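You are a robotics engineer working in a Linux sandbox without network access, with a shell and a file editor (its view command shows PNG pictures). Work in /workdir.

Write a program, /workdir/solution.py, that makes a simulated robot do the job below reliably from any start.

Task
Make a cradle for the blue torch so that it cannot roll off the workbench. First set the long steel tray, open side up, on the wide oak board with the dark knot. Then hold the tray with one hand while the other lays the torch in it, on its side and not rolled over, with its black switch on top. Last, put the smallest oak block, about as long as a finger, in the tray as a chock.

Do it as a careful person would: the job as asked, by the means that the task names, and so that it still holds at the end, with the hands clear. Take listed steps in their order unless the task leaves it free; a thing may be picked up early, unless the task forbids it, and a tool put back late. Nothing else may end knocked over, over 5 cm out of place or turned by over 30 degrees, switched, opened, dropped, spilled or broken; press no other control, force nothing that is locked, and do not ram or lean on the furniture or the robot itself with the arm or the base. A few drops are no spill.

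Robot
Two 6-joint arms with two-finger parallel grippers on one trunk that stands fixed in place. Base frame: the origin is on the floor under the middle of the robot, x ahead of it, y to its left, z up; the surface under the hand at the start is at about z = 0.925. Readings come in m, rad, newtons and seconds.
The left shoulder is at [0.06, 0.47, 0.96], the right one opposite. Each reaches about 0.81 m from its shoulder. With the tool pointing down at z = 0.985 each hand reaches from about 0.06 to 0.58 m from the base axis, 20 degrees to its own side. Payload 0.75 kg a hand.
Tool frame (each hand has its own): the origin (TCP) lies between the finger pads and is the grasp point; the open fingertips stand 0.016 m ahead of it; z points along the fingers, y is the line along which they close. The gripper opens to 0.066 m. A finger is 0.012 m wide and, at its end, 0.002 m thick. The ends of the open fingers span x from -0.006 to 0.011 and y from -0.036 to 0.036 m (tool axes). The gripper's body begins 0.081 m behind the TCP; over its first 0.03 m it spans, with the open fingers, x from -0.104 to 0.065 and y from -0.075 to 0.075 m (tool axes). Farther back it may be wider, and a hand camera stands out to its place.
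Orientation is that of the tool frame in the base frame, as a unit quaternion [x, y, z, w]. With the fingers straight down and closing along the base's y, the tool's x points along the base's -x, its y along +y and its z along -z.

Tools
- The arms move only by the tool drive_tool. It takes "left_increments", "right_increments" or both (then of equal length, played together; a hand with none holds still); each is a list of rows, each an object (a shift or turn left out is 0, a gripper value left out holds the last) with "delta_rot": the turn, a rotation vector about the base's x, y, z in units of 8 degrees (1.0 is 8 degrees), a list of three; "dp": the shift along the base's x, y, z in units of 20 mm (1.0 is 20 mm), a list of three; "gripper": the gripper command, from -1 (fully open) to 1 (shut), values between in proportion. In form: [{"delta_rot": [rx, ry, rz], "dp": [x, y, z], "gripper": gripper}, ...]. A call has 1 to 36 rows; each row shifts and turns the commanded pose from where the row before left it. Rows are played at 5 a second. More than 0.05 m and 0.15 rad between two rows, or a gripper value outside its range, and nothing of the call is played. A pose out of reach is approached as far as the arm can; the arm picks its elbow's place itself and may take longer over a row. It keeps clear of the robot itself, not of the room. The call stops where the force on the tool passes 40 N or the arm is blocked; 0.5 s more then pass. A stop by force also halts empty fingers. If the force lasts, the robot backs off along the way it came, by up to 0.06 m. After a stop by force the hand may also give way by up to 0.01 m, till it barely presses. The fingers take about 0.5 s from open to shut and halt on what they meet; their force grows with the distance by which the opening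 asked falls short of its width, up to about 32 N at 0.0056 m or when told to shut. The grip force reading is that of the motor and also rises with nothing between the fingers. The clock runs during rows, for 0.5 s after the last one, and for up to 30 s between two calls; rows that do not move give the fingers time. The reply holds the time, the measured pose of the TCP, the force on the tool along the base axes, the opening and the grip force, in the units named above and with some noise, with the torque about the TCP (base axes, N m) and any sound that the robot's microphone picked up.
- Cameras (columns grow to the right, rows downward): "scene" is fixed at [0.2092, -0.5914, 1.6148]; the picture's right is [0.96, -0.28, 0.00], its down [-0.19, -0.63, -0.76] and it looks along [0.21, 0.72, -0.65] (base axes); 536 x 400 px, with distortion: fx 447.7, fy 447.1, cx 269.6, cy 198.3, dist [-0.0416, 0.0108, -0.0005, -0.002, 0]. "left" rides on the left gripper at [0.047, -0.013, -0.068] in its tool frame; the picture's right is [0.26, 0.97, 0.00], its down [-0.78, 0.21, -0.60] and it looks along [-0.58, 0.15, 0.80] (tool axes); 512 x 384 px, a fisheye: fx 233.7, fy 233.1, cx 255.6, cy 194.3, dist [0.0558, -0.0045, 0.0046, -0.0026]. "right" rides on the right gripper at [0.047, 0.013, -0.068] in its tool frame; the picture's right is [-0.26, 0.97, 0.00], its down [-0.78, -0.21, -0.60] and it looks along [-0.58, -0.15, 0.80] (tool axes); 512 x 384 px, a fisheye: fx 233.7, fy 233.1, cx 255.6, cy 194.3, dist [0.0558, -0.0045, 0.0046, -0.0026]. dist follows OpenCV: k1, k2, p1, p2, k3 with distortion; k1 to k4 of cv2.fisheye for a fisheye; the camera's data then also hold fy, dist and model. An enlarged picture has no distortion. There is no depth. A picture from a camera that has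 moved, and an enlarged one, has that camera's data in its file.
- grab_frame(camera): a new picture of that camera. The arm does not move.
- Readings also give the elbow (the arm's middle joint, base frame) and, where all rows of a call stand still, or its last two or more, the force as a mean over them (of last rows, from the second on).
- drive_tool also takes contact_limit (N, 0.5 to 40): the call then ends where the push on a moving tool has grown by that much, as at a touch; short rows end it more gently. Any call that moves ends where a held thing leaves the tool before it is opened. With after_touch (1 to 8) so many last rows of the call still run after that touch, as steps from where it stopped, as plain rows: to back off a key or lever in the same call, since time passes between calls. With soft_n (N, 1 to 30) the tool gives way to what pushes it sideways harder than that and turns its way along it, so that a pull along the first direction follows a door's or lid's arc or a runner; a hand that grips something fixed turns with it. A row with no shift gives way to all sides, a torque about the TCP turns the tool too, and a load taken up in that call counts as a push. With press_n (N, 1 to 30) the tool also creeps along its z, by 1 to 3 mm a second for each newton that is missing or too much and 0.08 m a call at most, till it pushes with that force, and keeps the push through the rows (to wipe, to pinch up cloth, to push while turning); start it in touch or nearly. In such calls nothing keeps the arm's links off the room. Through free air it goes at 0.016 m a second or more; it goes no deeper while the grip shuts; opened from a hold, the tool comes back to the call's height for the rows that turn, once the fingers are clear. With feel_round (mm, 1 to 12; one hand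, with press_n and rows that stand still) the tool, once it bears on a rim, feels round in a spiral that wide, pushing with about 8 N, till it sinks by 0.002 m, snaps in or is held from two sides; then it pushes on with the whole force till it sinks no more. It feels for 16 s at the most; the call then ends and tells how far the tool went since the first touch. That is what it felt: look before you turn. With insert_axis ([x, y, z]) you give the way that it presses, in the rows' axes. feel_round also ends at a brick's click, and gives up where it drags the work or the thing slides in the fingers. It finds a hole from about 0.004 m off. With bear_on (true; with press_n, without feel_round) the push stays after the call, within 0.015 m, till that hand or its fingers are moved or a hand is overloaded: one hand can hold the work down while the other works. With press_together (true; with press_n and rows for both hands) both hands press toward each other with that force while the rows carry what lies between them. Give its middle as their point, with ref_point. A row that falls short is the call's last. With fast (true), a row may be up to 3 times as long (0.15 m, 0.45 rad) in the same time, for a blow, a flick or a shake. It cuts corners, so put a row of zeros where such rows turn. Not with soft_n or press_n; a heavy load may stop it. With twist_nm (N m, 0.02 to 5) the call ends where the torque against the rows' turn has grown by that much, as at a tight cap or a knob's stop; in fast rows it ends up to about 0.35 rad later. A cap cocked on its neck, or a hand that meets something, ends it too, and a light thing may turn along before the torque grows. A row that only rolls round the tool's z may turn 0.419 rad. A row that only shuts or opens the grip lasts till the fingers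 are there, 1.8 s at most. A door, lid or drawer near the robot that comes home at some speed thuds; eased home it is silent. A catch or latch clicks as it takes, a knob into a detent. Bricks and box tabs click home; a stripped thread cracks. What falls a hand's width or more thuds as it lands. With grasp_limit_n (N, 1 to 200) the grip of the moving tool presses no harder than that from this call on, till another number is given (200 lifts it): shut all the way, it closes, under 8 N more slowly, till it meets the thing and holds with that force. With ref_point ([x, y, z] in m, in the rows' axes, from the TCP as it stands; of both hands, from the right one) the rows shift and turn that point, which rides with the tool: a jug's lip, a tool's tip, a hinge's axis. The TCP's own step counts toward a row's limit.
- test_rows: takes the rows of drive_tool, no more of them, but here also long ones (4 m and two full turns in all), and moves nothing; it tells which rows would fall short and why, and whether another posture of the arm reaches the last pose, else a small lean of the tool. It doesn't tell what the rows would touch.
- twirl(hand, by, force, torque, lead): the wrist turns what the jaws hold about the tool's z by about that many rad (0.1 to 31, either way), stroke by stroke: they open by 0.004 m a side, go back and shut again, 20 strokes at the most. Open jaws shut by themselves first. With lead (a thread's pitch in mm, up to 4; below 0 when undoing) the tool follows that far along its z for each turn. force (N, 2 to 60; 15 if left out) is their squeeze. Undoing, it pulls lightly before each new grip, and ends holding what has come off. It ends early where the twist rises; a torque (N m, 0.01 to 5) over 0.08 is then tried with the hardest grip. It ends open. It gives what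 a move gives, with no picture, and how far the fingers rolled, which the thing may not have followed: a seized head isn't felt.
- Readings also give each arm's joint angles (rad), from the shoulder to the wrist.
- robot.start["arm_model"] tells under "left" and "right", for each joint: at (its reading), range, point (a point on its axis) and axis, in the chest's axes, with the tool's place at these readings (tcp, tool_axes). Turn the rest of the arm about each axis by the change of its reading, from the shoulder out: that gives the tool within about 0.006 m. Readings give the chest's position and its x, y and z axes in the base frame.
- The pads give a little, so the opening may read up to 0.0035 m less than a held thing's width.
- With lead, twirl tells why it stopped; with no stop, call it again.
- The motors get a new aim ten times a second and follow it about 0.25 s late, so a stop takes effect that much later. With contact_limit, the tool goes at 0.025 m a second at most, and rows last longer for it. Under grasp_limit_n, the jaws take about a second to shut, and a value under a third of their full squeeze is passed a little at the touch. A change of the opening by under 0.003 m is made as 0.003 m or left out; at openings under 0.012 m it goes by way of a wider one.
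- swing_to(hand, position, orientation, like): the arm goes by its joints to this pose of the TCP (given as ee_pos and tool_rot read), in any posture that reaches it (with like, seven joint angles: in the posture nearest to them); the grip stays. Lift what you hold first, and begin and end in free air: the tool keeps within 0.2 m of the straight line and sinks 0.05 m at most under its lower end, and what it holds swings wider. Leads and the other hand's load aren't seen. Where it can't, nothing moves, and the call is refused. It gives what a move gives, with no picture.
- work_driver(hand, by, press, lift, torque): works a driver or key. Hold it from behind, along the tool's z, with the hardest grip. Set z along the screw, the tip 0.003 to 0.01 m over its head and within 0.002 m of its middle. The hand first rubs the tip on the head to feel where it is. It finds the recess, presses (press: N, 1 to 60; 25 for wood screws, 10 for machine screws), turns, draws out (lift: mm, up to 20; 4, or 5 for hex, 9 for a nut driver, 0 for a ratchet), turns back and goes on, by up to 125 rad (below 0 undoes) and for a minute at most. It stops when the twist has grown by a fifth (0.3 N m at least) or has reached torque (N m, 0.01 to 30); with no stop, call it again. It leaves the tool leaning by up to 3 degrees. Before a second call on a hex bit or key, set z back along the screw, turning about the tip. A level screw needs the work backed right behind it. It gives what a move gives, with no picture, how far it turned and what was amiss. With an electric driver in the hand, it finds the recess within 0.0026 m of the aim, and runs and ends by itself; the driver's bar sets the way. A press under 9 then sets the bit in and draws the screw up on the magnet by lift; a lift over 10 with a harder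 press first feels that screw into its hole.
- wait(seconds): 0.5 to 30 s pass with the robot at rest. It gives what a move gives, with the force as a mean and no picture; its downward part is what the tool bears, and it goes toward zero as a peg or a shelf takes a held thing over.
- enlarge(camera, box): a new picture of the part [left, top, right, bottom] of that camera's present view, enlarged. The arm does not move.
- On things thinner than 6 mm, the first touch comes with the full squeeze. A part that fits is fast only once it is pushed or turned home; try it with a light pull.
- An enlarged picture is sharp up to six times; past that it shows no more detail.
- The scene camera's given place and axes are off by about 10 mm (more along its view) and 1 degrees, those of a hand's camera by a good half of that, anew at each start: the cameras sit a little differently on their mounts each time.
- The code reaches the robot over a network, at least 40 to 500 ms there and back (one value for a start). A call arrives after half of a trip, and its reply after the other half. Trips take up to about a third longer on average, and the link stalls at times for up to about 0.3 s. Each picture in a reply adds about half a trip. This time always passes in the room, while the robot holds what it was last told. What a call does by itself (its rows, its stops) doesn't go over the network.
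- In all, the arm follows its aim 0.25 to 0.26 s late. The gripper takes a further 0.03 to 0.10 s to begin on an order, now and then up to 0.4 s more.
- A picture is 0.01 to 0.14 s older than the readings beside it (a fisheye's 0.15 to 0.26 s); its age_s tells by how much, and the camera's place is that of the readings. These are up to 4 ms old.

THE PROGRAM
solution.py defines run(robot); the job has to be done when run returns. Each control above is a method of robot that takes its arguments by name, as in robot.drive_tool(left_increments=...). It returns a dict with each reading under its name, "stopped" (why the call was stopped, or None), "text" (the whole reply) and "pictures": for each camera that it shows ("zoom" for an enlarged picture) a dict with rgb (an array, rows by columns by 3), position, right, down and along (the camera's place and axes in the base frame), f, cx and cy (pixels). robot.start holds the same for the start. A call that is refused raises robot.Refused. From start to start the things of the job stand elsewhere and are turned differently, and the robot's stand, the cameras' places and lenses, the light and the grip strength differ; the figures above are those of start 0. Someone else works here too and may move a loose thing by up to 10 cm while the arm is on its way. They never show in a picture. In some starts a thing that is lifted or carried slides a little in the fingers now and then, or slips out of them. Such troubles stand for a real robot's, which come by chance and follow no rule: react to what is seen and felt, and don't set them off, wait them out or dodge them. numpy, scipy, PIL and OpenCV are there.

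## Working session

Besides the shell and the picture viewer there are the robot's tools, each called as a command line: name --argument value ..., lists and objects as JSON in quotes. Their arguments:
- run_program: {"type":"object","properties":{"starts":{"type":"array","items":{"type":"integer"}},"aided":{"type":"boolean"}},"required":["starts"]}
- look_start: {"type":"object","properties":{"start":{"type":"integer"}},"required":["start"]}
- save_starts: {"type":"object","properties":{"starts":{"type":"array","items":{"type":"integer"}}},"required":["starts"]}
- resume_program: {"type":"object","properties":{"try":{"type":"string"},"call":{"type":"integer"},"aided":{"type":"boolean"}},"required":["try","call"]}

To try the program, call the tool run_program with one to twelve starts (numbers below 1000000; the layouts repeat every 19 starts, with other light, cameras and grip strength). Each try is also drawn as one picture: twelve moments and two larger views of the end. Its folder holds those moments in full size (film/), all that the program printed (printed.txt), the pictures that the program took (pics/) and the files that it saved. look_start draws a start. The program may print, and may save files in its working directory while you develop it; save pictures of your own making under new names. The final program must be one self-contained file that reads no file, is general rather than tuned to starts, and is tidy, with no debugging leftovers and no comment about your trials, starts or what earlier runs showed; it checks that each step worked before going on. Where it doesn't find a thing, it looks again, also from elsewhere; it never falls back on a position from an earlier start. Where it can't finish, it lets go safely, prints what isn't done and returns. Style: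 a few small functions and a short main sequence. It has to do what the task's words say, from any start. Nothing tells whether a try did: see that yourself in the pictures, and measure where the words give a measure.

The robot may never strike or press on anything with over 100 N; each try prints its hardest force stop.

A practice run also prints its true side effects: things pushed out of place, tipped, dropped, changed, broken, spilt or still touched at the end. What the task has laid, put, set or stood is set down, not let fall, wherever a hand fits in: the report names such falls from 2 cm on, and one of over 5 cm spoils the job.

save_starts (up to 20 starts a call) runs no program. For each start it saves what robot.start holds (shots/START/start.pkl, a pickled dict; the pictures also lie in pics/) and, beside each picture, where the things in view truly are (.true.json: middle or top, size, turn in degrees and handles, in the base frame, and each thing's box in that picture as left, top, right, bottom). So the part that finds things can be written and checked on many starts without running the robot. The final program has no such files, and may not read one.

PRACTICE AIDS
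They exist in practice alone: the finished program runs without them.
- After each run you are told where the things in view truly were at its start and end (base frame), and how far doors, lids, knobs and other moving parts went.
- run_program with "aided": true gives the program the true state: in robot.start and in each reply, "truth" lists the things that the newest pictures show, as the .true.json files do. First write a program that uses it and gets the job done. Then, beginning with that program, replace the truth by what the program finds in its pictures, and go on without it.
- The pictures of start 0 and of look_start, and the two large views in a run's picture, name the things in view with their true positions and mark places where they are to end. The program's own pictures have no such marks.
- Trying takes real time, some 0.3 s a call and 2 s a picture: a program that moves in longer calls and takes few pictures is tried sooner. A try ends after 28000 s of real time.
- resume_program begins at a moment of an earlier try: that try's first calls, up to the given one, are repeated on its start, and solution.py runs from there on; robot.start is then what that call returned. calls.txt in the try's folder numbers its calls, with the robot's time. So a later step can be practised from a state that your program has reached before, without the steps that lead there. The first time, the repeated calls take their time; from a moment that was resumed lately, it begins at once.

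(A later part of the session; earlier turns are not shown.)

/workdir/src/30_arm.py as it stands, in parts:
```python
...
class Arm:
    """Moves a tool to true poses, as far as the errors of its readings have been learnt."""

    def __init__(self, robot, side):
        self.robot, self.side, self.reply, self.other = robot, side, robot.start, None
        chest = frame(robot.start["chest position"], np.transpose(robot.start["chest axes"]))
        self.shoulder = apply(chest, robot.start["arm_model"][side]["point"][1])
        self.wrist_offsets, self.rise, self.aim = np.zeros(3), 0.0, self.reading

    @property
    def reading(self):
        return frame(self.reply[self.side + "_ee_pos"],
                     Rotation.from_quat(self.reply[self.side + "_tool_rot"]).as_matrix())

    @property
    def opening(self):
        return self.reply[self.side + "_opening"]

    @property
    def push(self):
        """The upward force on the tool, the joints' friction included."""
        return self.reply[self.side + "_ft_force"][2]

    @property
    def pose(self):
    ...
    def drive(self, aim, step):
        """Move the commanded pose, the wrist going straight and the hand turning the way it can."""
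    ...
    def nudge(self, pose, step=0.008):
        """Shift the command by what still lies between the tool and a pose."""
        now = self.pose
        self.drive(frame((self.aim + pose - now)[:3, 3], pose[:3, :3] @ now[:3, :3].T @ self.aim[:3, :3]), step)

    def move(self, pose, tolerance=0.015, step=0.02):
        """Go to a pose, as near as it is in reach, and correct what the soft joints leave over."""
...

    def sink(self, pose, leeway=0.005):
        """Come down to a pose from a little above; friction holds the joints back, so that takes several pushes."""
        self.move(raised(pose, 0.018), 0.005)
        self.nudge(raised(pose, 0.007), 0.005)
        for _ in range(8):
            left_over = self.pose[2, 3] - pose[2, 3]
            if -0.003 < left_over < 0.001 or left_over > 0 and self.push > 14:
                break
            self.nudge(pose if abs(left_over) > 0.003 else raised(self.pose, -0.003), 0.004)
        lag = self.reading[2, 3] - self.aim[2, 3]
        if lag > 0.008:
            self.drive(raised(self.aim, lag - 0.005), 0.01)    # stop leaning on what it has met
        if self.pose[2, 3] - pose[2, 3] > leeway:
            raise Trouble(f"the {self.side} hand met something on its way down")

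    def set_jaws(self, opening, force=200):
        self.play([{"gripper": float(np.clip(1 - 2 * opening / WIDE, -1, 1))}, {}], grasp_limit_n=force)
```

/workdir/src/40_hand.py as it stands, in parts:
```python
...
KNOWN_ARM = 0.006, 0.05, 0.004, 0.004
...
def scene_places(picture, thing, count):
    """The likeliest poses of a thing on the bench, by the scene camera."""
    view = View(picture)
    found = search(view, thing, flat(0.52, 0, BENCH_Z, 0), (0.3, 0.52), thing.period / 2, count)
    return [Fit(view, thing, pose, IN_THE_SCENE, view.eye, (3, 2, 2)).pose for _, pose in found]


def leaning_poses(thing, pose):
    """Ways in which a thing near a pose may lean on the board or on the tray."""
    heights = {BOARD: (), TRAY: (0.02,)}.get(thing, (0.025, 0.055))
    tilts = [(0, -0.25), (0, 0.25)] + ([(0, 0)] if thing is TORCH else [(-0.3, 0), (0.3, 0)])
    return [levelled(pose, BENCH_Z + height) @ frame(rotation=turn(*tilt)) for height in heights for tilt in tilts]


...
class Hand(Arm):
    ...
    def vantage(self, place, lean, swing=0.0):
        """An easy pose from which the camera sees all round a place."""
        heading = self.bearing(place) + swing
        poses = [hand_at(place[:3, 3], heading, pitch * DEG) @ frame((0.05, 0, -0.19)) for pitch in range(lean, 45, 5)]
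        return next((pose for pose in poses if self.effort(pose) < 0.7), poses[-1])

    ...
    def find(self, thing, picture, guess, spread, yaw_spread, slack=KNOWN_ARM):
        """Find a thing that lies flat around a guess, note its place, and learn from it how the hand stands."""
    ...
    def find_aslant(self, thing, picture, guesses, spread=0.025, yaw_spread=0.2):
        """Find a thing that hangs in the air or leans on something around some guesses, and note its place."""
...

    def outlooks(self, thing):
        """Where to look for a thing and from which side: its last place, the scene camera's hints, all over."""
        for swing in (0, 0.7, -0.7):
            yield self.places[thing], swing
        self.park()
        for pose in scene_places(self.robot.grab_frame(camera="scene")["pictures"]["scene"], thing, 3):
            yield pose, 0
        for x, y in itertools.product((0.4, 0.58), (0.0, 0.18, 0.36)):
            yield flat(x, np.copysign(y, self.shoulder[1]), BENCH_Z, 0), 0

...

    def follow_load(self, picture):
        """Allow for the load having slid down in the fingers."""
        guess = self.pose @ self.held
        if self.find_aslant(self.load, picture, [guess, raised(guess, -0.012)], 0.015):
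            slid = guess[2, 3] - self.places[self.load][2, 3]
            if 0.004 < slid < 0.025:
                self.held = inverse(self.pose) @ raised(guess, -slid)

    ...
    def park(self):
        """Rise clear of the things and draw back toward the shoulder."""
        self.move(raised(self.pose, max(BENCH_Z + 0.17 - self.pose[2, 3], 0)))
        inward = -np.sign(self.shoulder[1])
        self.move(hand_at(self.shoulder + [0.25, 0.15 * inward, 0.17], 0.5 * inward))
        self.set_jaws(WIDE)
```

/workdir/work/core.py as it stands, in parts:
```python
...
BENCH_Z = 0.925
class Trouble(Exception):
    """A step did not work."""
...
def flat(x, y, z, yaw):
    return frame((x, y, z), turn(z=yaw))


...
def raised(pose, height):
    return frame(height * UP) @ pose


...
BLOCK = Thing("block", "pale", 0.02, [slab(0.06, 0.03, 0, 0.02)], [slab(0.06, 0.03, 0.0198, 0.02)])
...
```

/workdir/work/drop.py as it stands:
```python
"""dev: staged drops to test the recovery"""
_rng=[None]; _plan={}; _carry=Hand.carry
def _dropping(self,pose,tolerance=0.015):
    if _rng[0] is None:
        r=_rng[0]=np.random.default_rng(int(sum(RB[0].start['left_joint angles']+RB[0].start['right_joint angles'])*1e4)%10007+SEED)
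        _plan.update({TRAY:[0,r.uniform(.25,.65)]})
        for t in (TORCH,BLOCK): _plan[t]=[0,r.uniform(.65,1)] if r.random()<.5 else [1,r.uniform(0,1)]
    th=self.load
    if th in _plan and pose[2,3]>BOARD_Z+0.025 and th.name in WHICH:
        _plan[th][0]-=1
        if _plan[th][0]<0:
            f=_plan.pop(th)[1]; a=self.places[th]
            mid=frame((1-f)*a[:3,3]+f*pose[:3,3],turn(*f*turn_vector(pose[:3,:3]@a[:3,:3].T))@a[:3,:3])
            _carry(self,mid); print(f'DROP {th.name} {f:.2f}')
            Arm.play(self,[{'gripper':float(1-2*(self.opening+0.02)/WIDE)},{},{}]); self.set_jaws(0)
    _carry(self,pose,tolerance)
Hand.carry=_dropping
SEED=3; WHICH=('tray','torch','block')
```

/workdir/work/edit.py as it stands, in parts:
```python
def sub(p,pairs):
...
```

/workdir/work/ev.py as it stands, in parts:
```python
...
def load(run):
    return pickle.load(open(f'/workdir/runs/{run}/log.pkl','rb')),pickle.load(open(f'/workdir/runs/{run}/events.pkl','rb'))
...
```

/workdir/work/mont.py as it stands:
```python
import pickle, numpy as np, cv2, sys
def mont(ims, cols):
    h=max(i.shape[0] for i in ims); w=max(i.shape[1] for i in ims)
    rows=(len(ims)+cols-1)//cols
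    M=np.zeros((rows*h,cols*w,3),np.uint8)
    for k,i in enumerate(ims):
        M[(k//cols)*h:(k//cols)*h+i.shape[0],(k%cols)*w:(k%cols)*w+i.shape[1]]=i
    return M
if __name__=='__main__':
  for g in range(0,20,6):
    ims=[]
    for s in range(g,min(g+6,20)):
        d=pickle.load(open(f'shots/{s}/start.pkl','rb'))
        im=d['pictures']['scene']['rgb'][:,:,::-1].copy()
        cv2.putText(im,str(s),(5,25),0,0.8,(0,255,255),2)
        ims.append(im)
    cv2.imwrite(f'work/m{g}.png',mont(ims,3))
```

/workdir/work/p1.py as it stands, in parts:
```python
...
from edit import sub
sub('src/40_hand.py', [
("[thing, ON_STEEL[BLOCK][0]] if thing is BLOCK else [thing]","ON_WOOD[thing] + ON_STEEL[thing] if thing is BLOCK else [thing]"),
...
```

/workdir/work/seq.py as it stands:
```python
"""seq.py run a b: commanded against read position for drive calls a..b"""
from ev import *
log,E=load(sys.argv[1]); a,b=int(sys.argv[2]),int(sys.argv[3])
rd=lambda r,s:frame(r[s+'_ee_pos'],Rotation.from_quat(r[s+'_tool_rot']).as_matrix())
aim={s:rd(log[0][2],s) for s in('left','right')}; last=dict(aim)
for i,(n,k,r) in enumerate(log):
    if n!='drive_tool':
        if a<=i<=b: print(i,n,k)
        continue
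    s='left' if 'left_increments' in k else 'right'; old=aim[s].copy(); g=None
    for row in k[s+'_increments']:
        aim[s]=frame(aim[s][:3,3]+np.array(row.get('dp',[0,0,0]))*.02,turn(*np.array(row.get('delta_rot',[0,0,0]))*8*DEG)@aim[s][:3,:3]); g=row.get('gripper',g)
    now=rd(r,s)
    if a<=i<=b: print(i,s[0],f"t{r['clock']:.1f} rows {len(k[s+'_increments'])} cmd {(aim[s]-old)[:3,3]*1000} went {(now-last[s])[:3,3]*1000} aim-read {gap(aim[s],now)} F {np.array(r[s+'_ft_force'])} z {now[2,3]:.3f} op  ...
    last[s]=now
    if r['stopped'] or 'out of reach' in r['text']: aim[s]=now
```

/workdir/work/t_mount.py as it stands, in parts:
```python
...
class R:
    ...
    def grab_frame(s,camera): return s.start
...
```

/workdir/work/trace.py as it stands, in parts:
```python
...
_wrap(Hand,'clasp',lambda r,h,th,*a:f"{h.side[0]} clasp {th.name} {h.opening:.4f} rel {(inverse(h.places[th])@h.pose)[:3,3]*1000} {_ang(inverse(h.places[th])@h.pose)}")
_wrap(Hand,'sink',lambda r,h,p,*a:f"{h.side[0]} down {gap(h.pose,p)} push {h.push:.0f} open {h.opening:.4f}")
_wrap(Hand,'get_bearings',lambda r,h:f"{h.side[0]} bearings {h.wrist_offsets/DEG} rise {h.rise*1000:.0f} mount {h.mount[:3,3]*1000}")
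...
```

View /workdir/work/s.png

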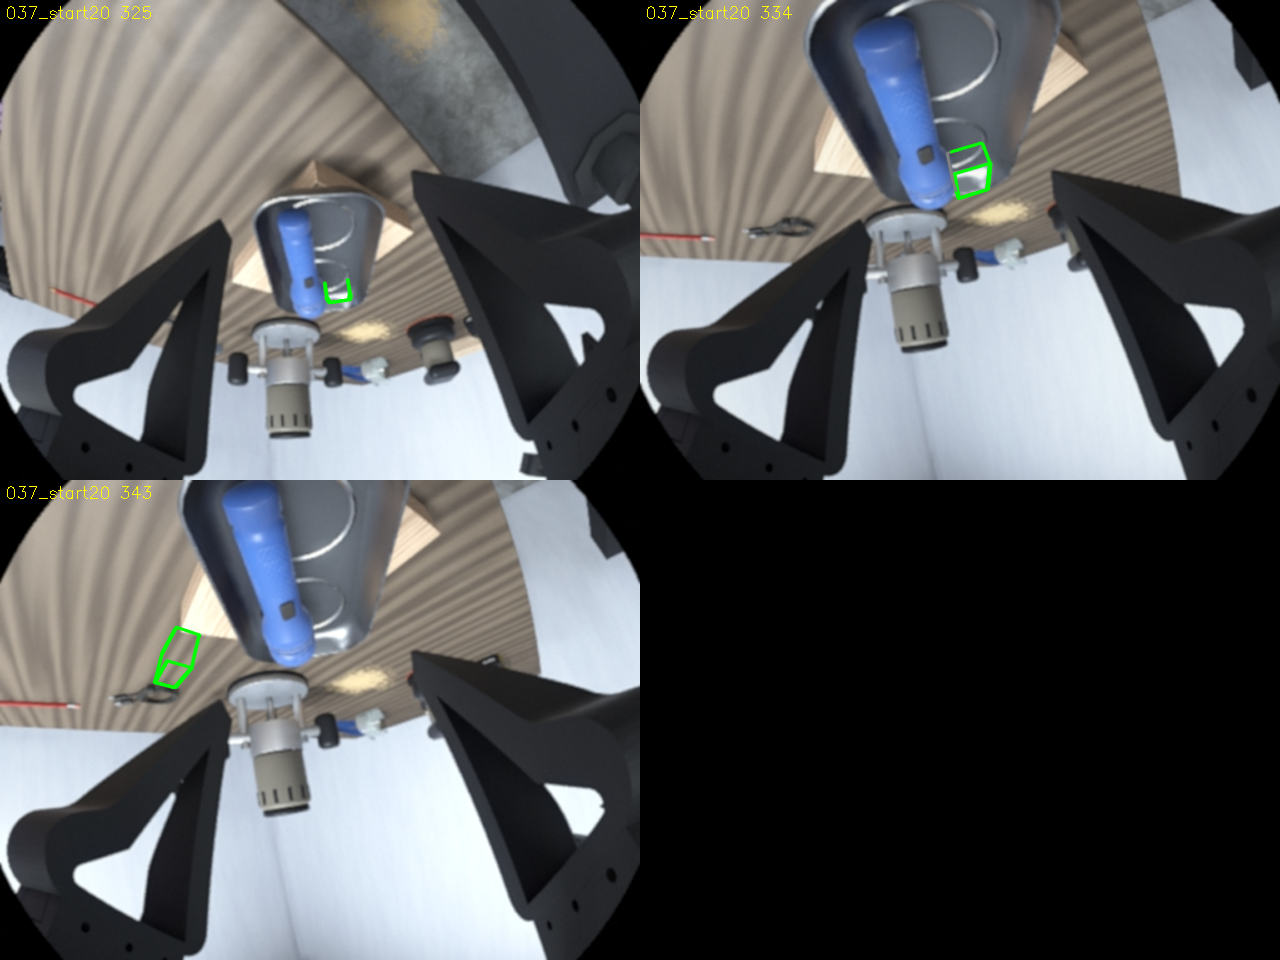

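```bash
cd /workdir/work && grep -n -E "SHORT|STOP" ../runs/037_start31/trace.txt | cut -c1-260; python3 - <<'EOF'
import pickle,glob
for d in sorted(glob.glob('/workdir/runs/03[1457]_*')):
    log=pickle.load(open(d+'/log.pkl','rb'))
    ks=[i for i,(n,k,r) in enumerate(log) if 'out of reach' in r.get('text','') or r.get('stopped')]
    if ks: print(d,ks[:12])
log=pickle.load(open('/workdir/runs/037_start31/log.pkl','rb'))
i=[i for i,(n,k,r) in enumerate(log) if 'out of reach' in r.get('text','')][0]
print(log[i][2]['text'][:600])
EOF
```

```text
51:   STOP 117 stopped in row 6 (right hand): the held thing left the tool; the commanded pose is now the measured one
100:   SHORT 235 ['right hand out of reach, approached as far as the arm can: row 9 (row 9: the arm would meet the other arm; short by 0.003 m and 0.0 rad)']
101:   SHORT 236 ['right hand out of reach, approached as far as the arm can: row 2 (row 2: the arm would meet the other arm; short by 0.004 m and 0.017 rad)']
102:   SHORT 237 ['right hand out of reach, approached as far as the arm can: row 1 (row 1: the arm would meet the other arm; short by 0.005 m and 0.017 rad)']
103:   SHORT 238 ['right hand out of reach, approached as far as the arm can: row 1 (row 1: the arm would meet the other arm; short by 0.004 m and 0.017 rad)']
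/workdir/runs/031_start67 [28, 55, 82, 109, 136, 234]
/workdir/runs/031_start78 [70, 99]
/workdir/runs/031_start79 [29]
/workdir/runs/031_start80 [66, 399]
/workdir/runs/031_start83 [28, 30, 58, 86, 114, 158]
/workdir/runs/034_start70 [102, 142, 198]
/workdir/runs/034_start87 [62]
/workdir/runs/034_start89 [26]
/workdir/runs/034_start90 [121]
/workdir/runs/034_start93 [246]
/workdir/runs/035_start41 [65]
/workdir/runs/035_start97 [25]
/workdir/runs/037_start20 [119, 380, 381, 382, 383, 395, 396, 397, 398, 410, 411, 412]
/workdir/runs/037_start31 [117, 235, 236, 237, 238]
clock: 430.3
left_ee_pos: [0.5331, 0.0282, 0.9894]
left_tool_rot: [-0.107, 0.947, -0.123, 0.277]
left_ft_force: [2.0, -0.8, 0.2]
left_wrist_torque: [-0.13, 0.46, -0.07]
left_opening: 0.0031
left_finger_force: 7.9
left_joint angles: [0.843, 0.737, 0.0, 0.799, -0.34, 1.084, 1.145]
left_elbow: [0.224, 0.2869, 1.142]
right_ee_pos: [0.4957, -0.0451, 1.0359]
right_tool_rot: [-0.132, 0.907, 0.011, 0.4]
right_ft_force: [-7.5, -9.9, -13.4]
right_wrist_torque: [0.13, -0.51, 0.38]
right_opening: 0.0414
right_finger_force: 0.0
right_joint angles: [0.941, 0.499, 0.0, 1.148, -0.672, 0.956, 0.895]
right_elbo
```

```bash
cd /workdir/work && python3 seq.py 037_start31 222 246 | cut -c1-200; sed -n 88,99p ../runs/037_start31/trace.txt | cut -c1-170; sed -n 104,105p ../runs/037_start31/trace.txt | cut -c1-170
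```

```text
222 l t407.4 rows 2 cmd [0.1 0.6 3.2] went [0.  0.1 1.3] aim-read [ 1.3 -0.9 20.9]mm [-2.1 -0.7 -0.8]deg F [-9.6 12.1 -6.8] z 0.987 op 0.0277   
223 l t410.4 rows 3 cmd [0. 0. 0.] went [-0.3 -1.2  2.6] aim-read [ 1.6  0.3 18.3]mm [-1.9 -0.6 -0.5]deg F [ 4.5 -5.2  2.2] z 0.989 op 0.0028 g1.00  
224 r t412.8 rows 9 cmd [  3.9  -4.  108.7] went [ 2.2 -2.6 88.2] aim-read [ 0.7 -1.5 14.3]mm [ 1.5 -1.6 -0.5]deg F [ -0.4  -0.5 -10.9] z 1.037 op 0.0277   
225 r t416.1 rows 13 cmd [-14.7 165.6   1. ] went [-13.8 162.6  10.5] aim-read [-0.2  1.5  4.8]mm [ 0.3 -0.2  0. ]deg F [ -9.1 -16.9  -7.8] z 1.047 op 0.0277   
226 r t418.2 rows 7 cmd [ 78.6  14.3 -10.2] went [ 77.9  16.3 -12.4] aim-read [ 0.5 -0.5  7. ]mm [ 0.8 -0.4 -0.2]deg F [-13.6 -18.2  -7.3] z 1.035 op 0.0277   
227 grab_frame {'camera': 'right'}
228 r t420.3 rows 4 cmd [  0.5  -0.5 -25.2] went [  1.6  -0.1 -18.8] aim-read [-0.7 -0.9  0.6]mm [ 0.2 -0.1 -0.1]deg F [1.6 4.2 5.7] z 1.016 op 0.0277   
229 r t421.4 rows 2 cmd [-1.7  0.5 -6.6] went [-1.3 -0.2 -5.5] aim-read [-1.1 -0.3 -0.5]mm [-0.  -0.2  0.1]deg F [1.6 4.3 4.9] z 1.011 op 0.0277   
230 r t422.9 rows 4 cmd [ -0.4   0.7 -12.2] went [ -0.3  -1.  -13.1] aim-read [-1.3  1.5  0.5]mm [-0.1 -0.1  0.4]deg F [2.8 4.6 4.6] z 0.998 op 0.0277   
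231 r t424.2 rows 3 cmd [-0.4  2.3 -6.2] went [ 0.1  2.6 -4.9] aim-read [-1.7  1.1 -0.8]mm [-0.1  0.2  0.1]deg F [-0.3 -1.6  2.9] z 0.993 op 0.0277   
232 r t425.3 rows 2 cmd [ 0. -0. -3.] went [-0.1  0.1 -0.3] aim-read [-1.6  1.  -3.5]mm [-0.   0.1 -0. ]deg F [-1.8 -2.3  6.7] z 0.992 op 0.0277   
233 r t426.4 rows 2 cmd [-0.  0. -3.] went [ 0.4  0.6 -0.2] aim-read [-2.   0.4 -6.3]mm [-0.2  0.5  0. ]deg F [4.7 6.3 9. ] z 0.992 op 0.0277   
234 r t427.8 rows 3 cmd [0. 0. 0.] went [-0.2 -0.3 -1. ] aim-read [-1.8  0.7 -5.3]mm [-0.2  0.7 -0.1]deg F [3.5 4.7 8.3] z 0.991 op 0.0417 g-0.26  
235 r t430.3 rows 10 cmd [ 3.2 -3.2 81.5] went [ 2.2 -0.6 44.8] aim-read [-0.8 -1.9 31.4]mm [ 3.  -1.5 -0.8]deg F [ -7.5  -9.9 -13.4] z 1.036 op 0.0414   ['right hand out of reach, approached as far a
236 r t431.4 rows 6 cmd [-0.7 -1.6 23.1] went [ 0.  -0.1  0.9] aim-read [-0.7 -1.5 22.2]mm [ 2.9 -1.6 -0.8]deg F [ -3.5  -5.2 -11.4] z 1.037 op 0.0414   ['right hand out of reach, approached as far as
237 r t432.2 rows 6 cmd [-0.7 -1.5 22.2] went [0.1 0.1 0.4] aim-read [-0.8 -1.6 21.8]mm [ 2.9 -1.6 -0.8]deg F [ -3.   -3.9 -11.1] z 1.037 op 0.0414   ['right hand out of reach, approached as far as th
238 r t433.1 rows 6 cmd [-0.8 -1.7 21.8] went [0.1 0.  0.2] aim-read [-0.9 -1.7 21.6]mm [ 2.9 -1.6 -0.8]deg F [ -3.7  -3.2 -10.6] z 1.037 op 0.0414   ['right hand out of reach, approached as far as th
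239 l t434.6 rows 3 cmd [0. 0. 0.] went [3.  3.1 1.1] aim-read [-1.4 -2.8 17.2]mm [-1.4 -0.7 -1.6]deg F [ 2.4 -1.   0. ] z 0.990 op 0.0280 g0.15  
240 l t437.0 rows 9 cmd [-13.5  16.7  72.6] went [-13.7  12.2  54.7] aim-read [-1.1  1.7 35.1]mm [-3.  -1.9 -0.9]deg F [-2.9  4.7 -9.6] z 1.045 op 0.0280   
241 l t438.5 rows 4 cmd [-19.6  18.8  40.1] went [-16.9  16.9  42.1] aim-read [-3.8  3.6 33. ]mm [-2.9 -1.7 -0.8]deg F [-0.3  1.4 -9.2] z 1.087 op 0.0280   
242 l t442.8 rows 18 cmd [-191.5  265.1   36. ] went [-193.4  265.    63.2] aim-read [-1.9  3.7  5.9]mm [-0.6 -0.  -0.1]deg F [10.  -6.5  6.4] z 1.150 op 0.0280   
243 l t444.2 rows 4 cmd [ -1.3   5.5 -19.9] went [ -2.4   7.2 -19.9] aim-read [-0.8  2.1  5.9]mm [-0.8 -0.5 -0.2]deg F [11.4 -6.9  9. ] z 1.130 op 0.0280   
244 l t445.7 rows 3 cmd [0. 0. 0.] went [ 0.1  0.2 -0.2] aim-read [-0.9  1.9  6.1]mm [-1.  -0.3 -0. ]deg F [11.4 -5.5  9.5] z 1.130 op 0.0661 g-1.00  
245 r t448.2 rows 9 cmd [ -65.  -103.2   94.7] went [-60.1 -99.3 107.9] aim-read [ -4.9  -3.9 -13.2]mm [-2.4 -1.1  1.8]deg F [ 1.2  1.1 -5.7] z 1.145 op 0.0417   
246 r t449.6 rows 4 cmd [ -4.9  -4.2 -21.6] went [ -5.   -6.7 -15.8] aim-read [ -4.8  -1.3 -19. ]mm [-2.7 -1.2  1.6]deg F [15.4 13.8 10.9] z 1.129 op 0.0417   
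[200] roll 1
[200] plan torch c0.9 x-8 x-4 hd-0 p45 r0 hold x30 hd-0 p30 r-20
[203] r find torch (0.426,-0.228,z0.925 y4 r0 p-0) m0.44 s1.00 st0.1 T(0.430,-0.238,z0.925 y3 t0)
[205] r find torch (0.426,-0.228,z0.925 y3 r0 p-0) m0.60 s0.97 st0.3 T(0.430,-0.238,z0.925 y3 t0)
[208] r down [ 0.1  1.3 -0.5]mm [0.3 0.  0.1]deg push 6 open 0.0479
[209] r clasp torch 0.0277 rel [-3.9  1.  22.8] x-4 hd0 p45 r1
[213] l find tray (0.509,-0.045,z0.963 y9 r0 p-0) m0.50 s1.00 st0.2 T(0.506,-0.037,z0.963 y9 t0)
[216] l find tray (0.510,-0.045,z0.963 y9 r0 p-0) m0.42 s0.96 st0.2 T(0.506,-0.037,z0.963 y9 t0)
[222] l down [-0.1 -0.5 -1.9]mm [ 0.2 -0.1 -0.1]deg push -7 open 0.0277
[223] l clasp tray 0.0028 rel [29.3 59.4 26.8] x29 hd-0 p30 r-20
[227] r aslant torch NO   T(0.497,-0.058,z1.008 y12 t1)
[233] r down [1.1 0.8 0.9]mm [ 0.1 -0.6  0.3]deg push 9 open 0.0277
[247] r find tray (0.498,-0.024,z0.963 y8 r0 p-0) m0.69 s0.89 st0.2 T(0.509,-0.037,z0.963 y9 t0)
[247] still board True
```

```bash
cd /workdir && for d in runs/0{17,19,31,34,35,37}_*; do [ -f $d/trace.txt ] && [ $d != runs/037_start20 ] && awk -v d=$d '/find (block|torch|tray) NO/{p=$1; t=$4; next} /aslant/ && $1==p && $0!~/guess/{print d, $0}' $d/trace.txt; done | cut -c6-160
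```

```text
017_start60 [41] l aslant tray (0.496,0.182,z0.943 y6 r-20 p2)  m0.94 s0.96 st0.6 T(0.501,0.184,z0.922 y7 t19)
017_start60 [142] r aslant torch (0.461,0.029,z0.980 y43 r-0 p11)  m0.97 s0.97 st0.6 T(0.470,0.028,z0.964 y42 t8)
017_start61 [37] l aslant tray (0.497,0.171,z0.948 y14 r-16 p6)  m0.90 s0.96 st1.1 T(0.493,0.173,z0.922 y16 t16)
017_start62 [38] l aslant tray (0.536,0.187,z0.948 y11 r-12 p6)  m0.94 s0.99 st1.4 T(0.530,0.180,z0.923 y11 t13)
017_start62 [123] r aslant torch (0.394,-0.054,z0.975 y54 r0 p10)  m0.92 s0.92 st3.3 T(0.396,-0.050,z0.964 y53 t11)
034_start89 [36] l aslant tray (0.525,0.169,z0.954 y15 r-10 p15)  m0.77 s0.83 st2.0 T(0.531,0.169,z0.922 y18 t17)
037_start19 [292] r aslant block (0.416,-0.049,z0.979 y49 r12 p0)  m0.81 s0.81 st1.0 T(0.430,-0.047,z0.967 y-131 t0)
037_start22 [40] l aslant tray (0.507,0.184,z0.955 y15 r-19 p3)  m0.90 s0.93 st1.3 T(0.500,0.172,z0.922 y15 t20)
037_start22 [257] r aslant block (0.391,0.014,z0.992 y53 r-1 p1)  m0.91 s0.91 st2.8 T(0.398,0.010,z0.987 y52 t0)
037_start26 [40] l aslant tray (0.508,0.131,z0.955 y21 r-18 p9)  m0.89 s0.97 st2.0 T(0.497,0.123,z0.921 y24 t19)
037_start30 [40] l aslant tray (0.486,0.082,z0.944 y23 r-21 p0)  m0.96 s0.99 st0.8 T(0.485,0.088,z0.922 y25 t21)
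037_start30 [106] r aslant torch (0.440,-0.156,z0.979 y56 r4 p12)  m0.94 s0.94 st0.8 T(0.437,-0.149,z0.964 y54 t14)
037_start30 [230] r aslant block (0.414,-0.076,z0.968 y46 r4 p0)  m0.96 s0.96 st3.2 T(0.412,-0.071,z0.967 y46 t0)
037_start31 [39] l aslant tray (0.521,0.080,z0.942 y-1 r-20 p-0)  m0.91 s0.93 st0.6 T(0.516,0.089,z0.922 y-1 t21)
```

```bash
cd /workdir && for s in 19 30; do awk '/DROP block/{f=1} f' runs/037_start$s/trace.txt | grep -v -E "find (tray|torch)|roll|still|TROUBLE" | cut -c1-150; echo; done; cd work; python3 ev.py 037_start19 292 && cp s.png s1.png; python3 ev.py 037_start30 230 && python3 -c "
import cv2,numpy as np
a,b=cv2.imread('s1.png')[:480,:640],cv2.imread('s.png')[:480,:640]; cv2.imwrite('s.png',np.hstack([a,b]))"
```

```text
DROP block 0.69
Trying again: the block slipped out of the fingers.
[290] HOLD 2 of 2
[292] r find block NO T(0.430,-0.047,z0.967 y-131 t0)
[292] r aslant block (0.416,-0.049,z0.979 y49 r12 p0)  m0.81 s0.81 st1.0 T(0.430,-0.047,z0.967 y-131 t0)
[292] plan block c0.2 x-7 hd-0 p25 r0
[295] r aslant block (0.414,-0.051,z0.980 y48 r4 p0) guess (0.416,-0.049,z0.979 y49 r12 p0) m0.79 s0.80 st1.3 T(0.430,-0.047,z0.967 y-131 t0)
[298] r aslant block (0.418,-0.047,z0.974 y48 r2 p4) guess (0.414,-0.051,z0.980 y48 r4 p0) m0.94 s0.94 st1.1 T(0.430,-0.047,z0.967 y-131 t0)
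[299] r aslant block (0.420,-0.047,z0.974 y48 r-1 p1) guess (0.418,-0.047,z0.974 y48 r2 p4) m0.75 s0.75 st0.7 T(0.430,-0.047,z0.967 y-131 t0)
[300] r aslant block (0.418,-0.048,z0.973 y48 r1 p4) guess (0.420,-0.047,z0.974 y48 r-1 p1) m0.92 s0.92 st0.6 T(0.430,-0.047,z0.967 y-131 t0)
[301] r aslant block (0.418,-0.048,z0.973 y48 r1 p5) guess (0.418,-0.048,z0.973 y48 r1 p4) m0.91 s0.91 st0.1 T(0.430,-0.047,z0.967 y-131 t0)
[305] r down [-0.6  0.9 -1.7]mm [-0.2  0.1 -0.1]deg push 7 open 0.0478
[306] r clasp block 0.0288 rel [-5.7  0.8 21.6] x-6 hd0 p25 r-0
[309] r aslant block (0.445,-0.019,z1.005 y49 r-0 p-5)  m0.62 s0.99 st1.1 T(0.454,-0.022,z1.001 y-131 t5)
[317] r down [-1.8 -1.6  3.9]mm [-0.6  0.6 -0.1]deg push -2 open 0.0288
[321] r find block (0.439,-0.030,z0.967 y48 r0 p-0) m0.70 s0.87 st2.4 T(0.453,-0.023,z0.967 y-131 t0)
[321] HOLD 3 of 3

DROP block 0.63
Trying again: the block slipped out of the fingers.
[228] HOLD 2 of 2
[230] r find block NO T(0.412,-0.071,z0.967 y46 t0)
[230] r aslant block (0.414,-0.076,z0.968 y46 r4 p0)  m0.96 s0.96 st3.2 T(0.412,-0.071,z0.967 y46 t0)
[230] plan block c0.1 x-5 hd-0 p20 r0
[233] r aslant block (0.413,-0.078,z0.975 y45 r7 p4) guess (0.414,-0.076,z0.968 y46 r4 p0) m0.83 s0.83 st1.2 T(0.412,-0.071,z0.967 y46 t0)
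[235] r aslant block (0.413,-0.078,z0.973 y45 r6 p5) guess (0.413,-0.078,z0.975 y45 r7 p4) m0.79 s0.79 st0.3 T(0.412,-0.071,z0.967 y46 t0)
[238] r down [-0.3  0.2  0.1]mm [0.  0.2 0.2]deg push 4 open 0.0480
[239] r clasp block 0.0293 rel [-5.3 -0.1 23.9] x-5 hd0 p20 r-0
[242] r aslant block (0.445,-0.055,z1.008 y47 r-7 p-5)  m0.64 s0.96 st1.7 T(0.438,-0.050,z1.004 y47 t8)
[247] r down [1.  0.3 1.6]mm [ 0.2 -0.4 -0.4]deg push 16 open 0.0288
[251] r find block (0.441,-0.057,z0.967 y47 r0 p-0) m0.78 s0.78 st1.4 T(0.440,-0.047,z0.967 y46 t0)
[251] HOLD 3 of 3
```

View /workdir/work/s.png

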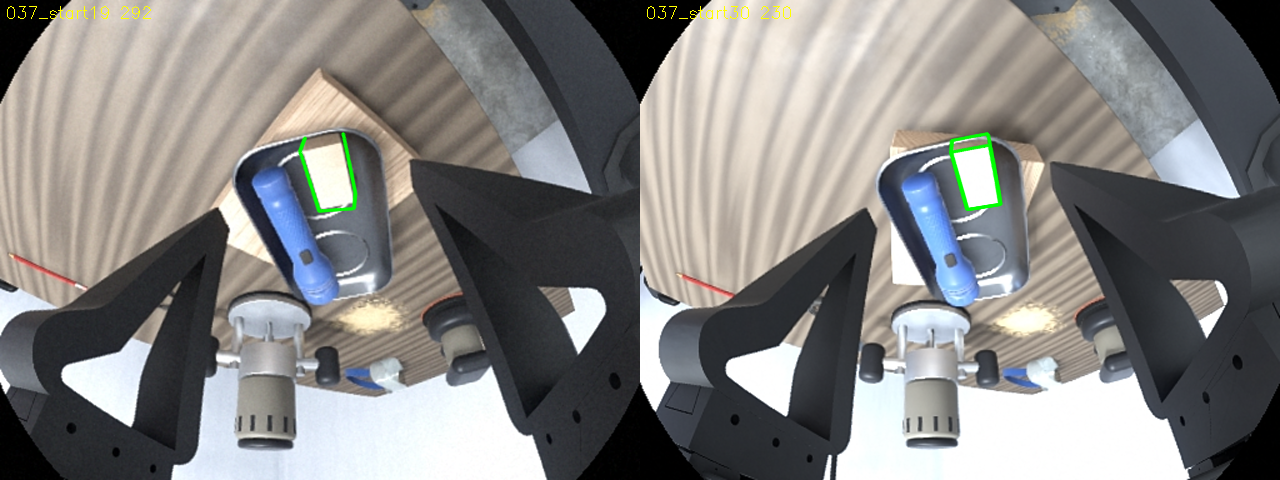

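```bash
cd /workdir && cp -r src work/src_036 && cat > /tmp/e.py <<'EOF'
import sys; sys.path.insert(0,'work')
from edit import sub
sub('src/30_arm.py',[(('    def sink(','    def set_jaws('),'''    def sink(self, pose, leeway=0.005):
        """Come down to a pose from a little above; friction holds the joints back, so that takes several pushes."""
        self.move(raised(pose, 0.018), 0.005)
        self.nudge(raised(pose, 0.007), 0.005)
        free_lag = self.lag
        for _ in range(8):
            left_over = self.pose[2, 3] - pose[2, 3]
            if -0.003 < left_over < 0.001 or left_over > 0 and self.push > 14:
                break
            self.nudge(pose if abs(left_over) > 0.003 else raised(self.pose, -0.003), 0.004)
        if self.lag > free_lag + 0.007:
            self.drive(raised(self.aim, self.lag - free_lag - 0.004), 0.01)    # stop leaning on what it has met
        if self.pose[2, 3] - pose[2, 3] > leeway:
            raise Trouble(f"the {self.side} hand met something on its way down")

'''),
('''    @property
    def pose(self):
''','''    @property
    def lag(self):
        """How far the tool stays above its command."""
        return self.reading[2, 3] - self.aim[2, 3]

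    @property
    def pose(self):
''')])
sub('src/40_hand.py',[(('    def outlooks(','    def follow_load('),'''    def outlooks(self, thing, last_place):
        """Where to look for a thing and from which side: its last place, the scene camera's hints, all over."""
        for swing in (0, 0.7, -0.7):
            yield last_place, swing
        self.park()
        for pose in scene_places(self.robot.grab_frame(camera="scene")["pictures"]["scene"], thing, 3):
            yield pose, 0
        for x, y in itertools.product((0.4, 0.58), (0.0, 0.18, 0.36)):
            yield flat(x, np.copysign(y, self.shoulder[1]), BENCH_Z, 0), 0

    def spot(self, thing, lean=10, slack=KNOWN_ARM):
        """Look for a thing from above until it is found; returns the picture that shows it."""
        last_place, sightings = self.places[thing], []
        for guess, swing in self.outlooks(thing, last_place):
            self.move(self.vantage(raised(guess, thing.level), lean, swing))
            picture = self.picture()
            if self.find(thing, picture, guess, 0.15, thing.period / 2, slack):
                return picture
            if self.find_aslant(thing, picture, leaning_poses(thing, guess), 0.15, thing.period / 2):
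                seen = self.places[thing][:3, 3]
                if thing is not BLOCK or any(np.linalg.norm(seen - other) < 0.018 for other in sightings):
                    return picture
                sightings.append(seen)    # a glint can look like a leaning block, so that takes two views
                self.places[thing] = last_place
        raise Trouble(f"the {thing.name} is nowhere to be seen")

''')])
sub('work/trace.py',[('''push {h.push:.0f} open''','''push {h.push:.0f} lag {h.lag*1000:.0f} open''')])
EOF
python3 /tmp/e.py && sed -i "s/^SEED=3.*/SEED=7; WHICH=('block',)/" work/drop.py && python3 work/build.py work/dbg.py work/trace.py work/drop.py && awk 'length>120{print FILENAME": "FNR": "length}' src/*.py
```

```text
(no output)
```

run_program --starts '[31,50,23,24,27,28,32,33]' --aided true

```text
start 31: the program ran to its end; ended at 702 s after 359 calls; force stops 0; side effects: none; picture: runs/038_start31/film.png
truly, at the start (base frame, m): magnetic parts tray middle [0.521, 0.148, 0.937], turned -90.0 degrees; thick oak sample middle [0.524, -0.069, 0.944], turned -5.0 degrees; torch middle [0.346, -0.213, 0.947], turned 25.0 degrees; magnet tray top [0.521, 0.148, 0.929], turned -90.0 degrees; oak scrap middle [0.513, -0.299, 0.935], turned 46.0 degrees; box of wood screws middle [0.465, 0.476, 0.951], turned -90.0 degrees; long oak offcut middle [0.593, 0.633, 0.944], turned -104.0 degrees; orbital sander middle [0.586, 0.391, 0.995], turned 50.0 degrees
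truly, at the end (base frame, m): magnetic parts tray middle [0.514, -0.028, 0.975], turned 99.0 degrees; thick oak sample middle [0.533, -0.068, 0.944], turned -7.0 degrees; torch middle [0.507, -0.049, 0.989], turned 10.0 degrees; magnet tray top [0.514, -0.028, 0.967], turned 99.0 degrees; oak scrap middle [0.466, -0.005, 0.982], turned 9.0 degrees; box of wood screws middle [0.465, 0.476, 0.951], turned -90.0 degrees; orbital sander middle [0.586, 0.391, 0.995], turned 50.0 degrees
DROP block 0.92 |  block slipped out of the fingers. | [110] regrip |  tray is not where it was. |    SHORT 218 ['right hand out of reach, appro | [219] regrip |    SHORT 220 ['right hand out of reach, appro |    SHORT 221 ['right hand out of reach, appro |    SHORT 222 ['right hand out of reach, appro |    SHORT 223 ['right hand out of reach, appro |  right hand was held up. | [239] regrip | [264] regrip
calls 359 clock 701.9 real 725

start 50: the program ran to its end; ended at 319 s after 144 calls; force stops 0; side effects: none; picture: runs/038_start50/film.png
truly, at the start (base frame, m): magnetic parts tray middle [0.521, 0.148, 0.937], turned -90.0 degrees; thick oak sample middle [0.524, -0.069, 0.944], turned -5.0 degrees; torch middle [0.346, -0.213, 0.947], turned 25.0 degrees; magnet tray top [0.521, 0.148, 0.929], turned -90.0 degrees; oak scrap middle [0.513, -0.299, 0.935], turned 46.0 degrees; box of wood screws middle [0.465, 0.476, 0.951], turned -90.0 degrees; long oak offcut middle [0.592, 0.633, 0.944], turned -104.0 degrees; orbital sander middle [0.586, 0.391, 0.995], turned 50.0 degrees
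truly, at the end (base frame, m): magnetic parts tray middle [0.503, -0.033, 0.975], turned -80.0 degrees; thick oak sample middle [0.524, -0.069, 0.944], turned -5.0 degrees; torch middle [0.494, -0.055, 0.989], turned 12.0 degrees; magnet tray top [0.503, -0.033, 0.967], turned -80.0 degrees; oak scrap middle [0.46, -0.013, 0.977], turned 10.0 degrees; box of wood screws middle [0.465, 0.476, 0.951], turned -90.0 degrees; orbital sander middle [0.586, 0.391, 0.995], turned 50.0 degrees
DROP block 0.47 |  block slipped out of the fingers.
calls 144 clock 318.6 real 392

start 23: the program ran to its end; ended at 305 s after 145 calls; force stops 0; side effects: none; picture: runs/038_start23/film.png
truly, at the start (base frame, m): magnetic parts tray middle [0.521, 0.248, 0.937], turned -90.0 degrees; thick oak sample middle [0.449, 0.06, 0.944], turned 82.0 degrees; torch middle [0.405, -0.176, 0.947], turned -104.0 degrees; magnet tray top [0.521, 0.248, 0.929], turned -90.0 degrees; oak scrap middle [0.65, -0.211, 0.935], turned -5.0 degrees; box of wood screws middle [0.465, 0.576, 0.951], turned -90.0 degrees; long oak offcut middle [0.593, 0.733, 0.944], turned -104.0 degrees; orbital sander middle [0.586, 0.491, 0.995], turned 50.0 degrees
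truly, at the end (base frame, m): magnetic parts tray middle [0.45, 0.055, 0.975], turned -52.0 degrees; thick oak sample middle [0.449, 0.06, 0.944], turned 82.0 degrees; torch middle [0.46, 0.039, 0.989], turned 40.0 degrees; magnet tray top [0.45, 0.055, 0.967], turned -52.0 degrees; oak scrap middle [0.411, 0.06, 0.977], turned 36.0 degrees; orbital sander middle [0.586, 0.491, 0.995], turned 50.0 degrees; box of wood screws middle [0.465, 0.576, 0.951], turned -90.0 degrees
DROP block 0.71 |  block slipped out of the fingers.
calls 145 clock 305.1 real 344

start 24: the program ran to its end; ended at 4618 s after 690 calls; force stops 1, the hardest at 40 N; side effects: scrap on the floor; picture: runs/038_start24/film.png
truly, at the start (base frame, m): magnetic parts tray middle [0.571, 0.248, 0.937], turned -90.0 degrees; thick oak sample middle [0.45, 0.046, 0.944], turned 74.0 degrees; torch middle [0.511, -0.217, 0.947], turned -55.0 degrees; magnet tray top [0.571, 0.248, 0.929], turned -90.0 degrees; oak scrap middle [0.623, -0.274, 0.935], turned -26.0 degrees; box of wood screws middle [0.515, 0.576, 0.951], turned -90.0 degrees; orbital sander middle [0.636, 0.491, 0.995], turned 50.0 degrees; long oak offcut middle [0.642, 0.733, 0.944], turned -104.0 degrees
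truly, at the end (base frame, m): magnetic parts tray middle [0.449, 0.044, 0.975], turned -51.0 degrees; thick oak sample middle [0.45, 0.046, 0.944], turned 74.0 degrees; torch middle [0.458, 0.026, 0.989], turned 41.0 degrees; magnet tray top [0.449, 0.044, 0.967], turned -51.0 degrees; oak scrap middle [0.165, -0.256, 0.01], turned 66.0 degrees; orbital sander middle [0.636, 0.491, 0.995], turned 50.0 degrees; box of wood screws middle [0.515, 0.576, 0.951], turned -90.0 degrees
|  block slipped out of the fingers. | [128] regrip |  right hand missed the block. |  block is nowhere to be seen. |  block is nowhere to be seen. |  block is nowhere to be seen. |  block is nowhere to be seen. | [304] regrip |  block is not where it was. | [333] regrip |    STOP 344 stopped in row 4 (right hand): th |  right hand was held up. |  block is nowhere to be seen. |  block is nowhere to be seen. |  block is nowhere to be seen. |  block is nowhere to be seen. |  block is nowhere to be seen. |  block is nowhere to be seen. | [615] regrip |  block is not where it was. | [641] regrip |  block is not where it was. |  block is not where it was. | Not done: the block is not in the tray.
calls 690 clock 4618.1 real 6167

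start 27: the program ran to its end; ended at 264 s after 135 calls; force stops 0; side effects: none; picture: runs/038_start27/film.png
truly, at the start (base frame, m): magnetic parts tray middle [0.521, 0.198, 0.937], turned -90.0 degrees; thick oak sample middle [0.461, -0.012, 0.944], turned -75.0 degrees; torch middle [0.49, -0.296, 0.947], turned -17.0 degrees; magnet tray top [0.521, 0.198, 0.929], turned -90.0 degrees; oak scrap middle [0.532, -0.166, 0.935], turned 72.0 degrees; box of wood screws middle [0.465, 0.526, 0.951], turned -90.0 degrees; long oak offcut middle [0.592, 0.683, 0.944], turned -104.0 degrees; orbital sander middle [0.586, 0.441, 0.995], turned 50.0 degrees
truly, at the end (base frame, m): magnetic parts tray middle [0.462, -0.014, 0.975], turned -40.0 degrees; thick oak sample middle [0.461, -0.012, 0.944], turned -75.0 degrees; torch middle [0.476, -0.029, 0.989], turned 53.0 degrees; magnet tray top [0.462, -0.014, 0.967], turned -40.0 degrees; oak scrap middle [0.417, -0.032, 0.977], turned -130.0 degrees; orbital sander middle [0.586, 0.441, 0.995], turned 50.0 degrees; box of wood screws middle [0.465, 0.526, 0.951], turned -90.0 degrees
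DROP block 0.82 |  block slipped out of the fingers.
calls 135 clock 264.2 real 302

start 28: the program ran to its end; ended at 379 s after 210 calls; force stops 0; side effects: none; picture: runs/038_start28/film.png
truly, at the start (base frame, m): magnetic parts tray middle [0.521, 0.198, 0.937], turned -90.0 degrees; thick oak sample middle [0.483, 0.025, 0.944], turned -80.0 degrees; torch middle [0.404, -0.284, 0.947], turned -9.0 degrees; magnet tray top [0.521, 0.198, 0.929], turned -90.0 degrees; oak scrap middle [0.563, -0.186, 0.935], turned -108.0 degrees; box of wood screws middle [0.465, 0.526, 0.951], turned -90.0 degrees; long oak offcut middle [0.592, 0.683, 0.944], turned -104.0 degrees; orbital sander middle [0.586, 0.441, 0.995], turned 50.0 degrees
truly, at the end (base frame, m): magnetic parts tray middle [0.482, 0.022, 0.975], turned -50.0 degrees; thick oak sample middle [0.483, 0.025, 0.944], turned -80.0 degrees; torch middle [0.498, 0.001, 0.989], turned 44.0 degrees; magnet tray top [0.482, 0.022, 0.967], turned -50.0 degrees; oak scrap middle [0.443, 0.01, 0.977], turned -139.0 degrees; orbital sander middle [0.586, 0.441, 0.995], turned 50.0 degrees; box of wood screws middle [0.465, 0.526, 0.951], turned -90.0 degrees
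 tray slipped out of the fingers. | DROP block 0.87 |  block slipped out of the fingers. |  right hand met something on its way down. |  right hand met something on its way down.
calls 210 clock 378.9 real 402

start 32: the program ran to its end; ended at 576 s after 323 calls; force stops 0; side effects: none; picture: runs/038_start32/film.png
truly, at the start (base frame, m): magnetic parts tray middle [0.521, 0.248, 0.937], turned -90.0 degrees; thick oak sample middle [0.484, 0.047, 0.944], turned 131.0 degrees; torch middle [0.38, -0.159, 0.947], turned 20.0 degrees; magnet tray top [0.521, 0.248, 0.929], turned -90.0 degrees; oak scrap middle [0.623, -0.277, 0.935], turned -125.0 degrees; box of wood screws middle [0.465, 0.576, 0.951], turned -90.0 degrees; long oak offcut middle [0.592, 0.733, 0.944], turned -104.0 degrees; orbital sander middle [0.586, 0.491, 0.995], turned 50.0 degrees
truly, at the end (base frame, m): magnetic parts tray middle [0.486, 0.045, 0.975], turned -51.0 degrees; thick oak sample middle [0.484, 0.047, 0.944], turned 131.0 degrees; torch middle [0.495, 0.03, 0.989], turned 42.0 degrees; magnet tray top [0.486, 0.045, 0.967], turned -51.0 degrees; oak scrap middle [0.443, 0.046, 0.977], turned -140.0 degrees; orbital sander middle [0.586, 0.491, 0.995], turned 50.0 degrees; box of wood screws middle [0.465, 0.576, 0.951], turned -90.0 degrees
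 left hand met something on its way down. |  left hand met something on its way down. |  left hand met something on its way down. |  left hand met something on its way down. | DROP block 0.67 |  block slipped out of the fingers.
calls 323 clock 576.4 real 549

start 33: the program ran to its end; ended at 322 s after 183 calls; force stops 0; side effects: none; picture: runs/038_start33/film.png
truly, at the start (base frame, m): magnetic parts tray middle [0.521, 0.248, 0.937], turned -90.0 degrees; thick oak sample middle [0.457, 0.048, 0.944], turned -106.0 degrees; torch middle [0.407, -0.169, 0.947], turned 46.0 degrees; magnet tray top [0.521, 0.248, 0.929], turned -90.0 degrees; oak scrap middle [0.636, -0.215, 0.935], turned 107.0 degrees; orbital sander middle [0.586, 0.491, 0.995], turned 50.0 degrees; wood router middle [0.744, 0.164, 1.039], turned -70.0 degrees
truly, at the end (base frame, m): magnetic parts tray middle [0.464, 0.05, 0.975], turned -48.0 degrees; thick oak sample middle [0.457, 0.048, 0.944], turned -106.0 degrees; torch middle [0.473, 0.029, 0.989], turned 44.0 degrees; magnet tray top [0.464, 0.05, 0.967], turned -48.0 degrees; oak scrap middle [0.415, 0.032, 0.982], turned -139.0 degrees; orbital sander middle [0.586, 0.491, 0.995], turned 50.0 degrees; box of wood screws middle [0.465, 0.576, 0.951], turned -90.0 degrees
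[89] regrip  |  right hand met something on its way down. | DROP block 0.98 |  block slipped out of the fingers.
calls 183 clock 322.1 real 367
```

```bash
cd /workdir && grep -n -E "TROUBLE|DROP|clasp|down" runs/038_start32/trace.txt | grep -v Trying | cut -c1-130 | head -14; n=$(grep -m1 TROUBLE runs/038_start32/trace.txt | sed 's/^\[\([0-9]*\)\].*/\1/'); cd work; python3 seq.py 038_start32 $((n-8)) $n | cut -c1-170
```

```text
13:[23] l down [-0.2 -0.8  0.1]mm [0.1 0.3 0.2]deg push 6 lag 2 open 0.0279
14:[24] l clasp tray 0.0024 rel [-0.3 59.9 23.6] x-0 hd-0 p15 r-20
17:[36] l down [1.7 0.1 2. ]mm [-0.2 -0.9  0.3]deg push 4 lag -1 open 0.0024
26:[50] r down [1.2 0.2 0.4]mm [-0.1 -0.1 -0.2]deg push 6 lag 7 open 0.0480
27:[51] r clasp torch 0.0285 rel [ 4.9  0.6 23.3] x5 hd-0 p45 r0
30:[65] TROUBLE sink the left hand met something on its way down
32:[71] r down [0.6 0.3 0.2]mm [ 0.1 -0.1  0.1]deg push 6 lag 6 open 0.0285
41:[94] r down [ 0.6  0.2 -0.3]mm [ 0.2 -0.2  0.2]deg push 7 lag 7 open 0.0474
42:[95] r clasp torch 0.0282 rel [ 4.7  0.1 22.8] x5 hd0 p45 r-0
45:[110] TROUBLE sink the left hand met something on its way down
47:[116] r down [-0.4  0.5  0.3]mm [0.1 0.  0. ]deg push 5 lag 5 open 0.0279
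56:[139] r down [ 0.4 -1.   0.2]mm [ 0.   0.  -0.4]deg push 7 lag 6 open 0.0480
57:[140] r clasp torch 0.0282 rel [ 3.8 -0.5 23. ] x4 hd-0 p45 r0
60:[153] TROUBLE sink the left hand met something on its way down
57 grab_frame {'camera': 'left'}
58 l t103.1 rows 5 cmd [  0.4   0.1 -38.9] went [  0.6   1.6 -36. ] aim-read [-1.4  1.8 23.9]mm [-2.6 -2.4 -0.1]deg F [ 23.9 -13.7   5.1] z 1.011 op 0.0273   
59 l t104.6 rows 4 cmd [  0.1  -1.3 -14. ] went [ -1.   0. -12.] aim-read [-0.3  0.6 21.9]mm [-2.3 -1.9 -0. ]deg F [12.8 -6.3 -1.1] z 0.999 op 0.0273   
60 l t106.0 rows 4 cmd [ 1.2 -1.2 -9. ] went [ 0.2 -1.2  0.2] aim-read [ 0.7  0.6 12.8]mm [-1.7 -1.5  0.1]deg F [13.  -7.3  4.7] z 0.999 op 0.0273   
61 l t107.5 rows 4 cmd [ 1.   0.1 -9.1] went [ 1.4  0.6 -3. ] aim-read [0.3 0.1 6.7]mm [-1.2 -0.7 -0.2]deg F [ 8.  -3.4  5.5] z 0.996 op 0.0273   
62 l t108.8 rows 3 cmd [-0.4 -0.5 -6.1] went [-1.4  0.9 -3.8] aim-read [ 1.4 -1.3  4.3]mm [-1.3 -0.6 -0.2]deg F [-14.4   9.1  -3.7] z 0.992 op 0.0273   
63 l t109.8 rows 2 cmd [ 0.  0. -3.] went [ 0.2 -0.4  0. ] aim-read [ 1.2 -0.9  1.3]mm [-1.3 -0.4 -0.3]deg F [1.4 0.1 5.8] z 0.992 op 0.0273   
64 l t110.9 rows 2 cmd [ 0.  0. -3.] went [-0.1  0.  -3.4] aim-read [ 1.3 -0.9  1.7]mm [-1.4 -0.4 -0.3]deg F [ 3.8 -0.9  5.8] z 0.989 op 0.0273   
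65 l t112.1 rows 3 cmd [ 0.   0.  16.2] went [-0.7 -0.1 12.3] aim-read [ 2.  -0.8  5.6]mm [-1.5 -0.7  0.1]deg F [-17.7  11.2  -6. ] z 1.001 op 0.0273   
```

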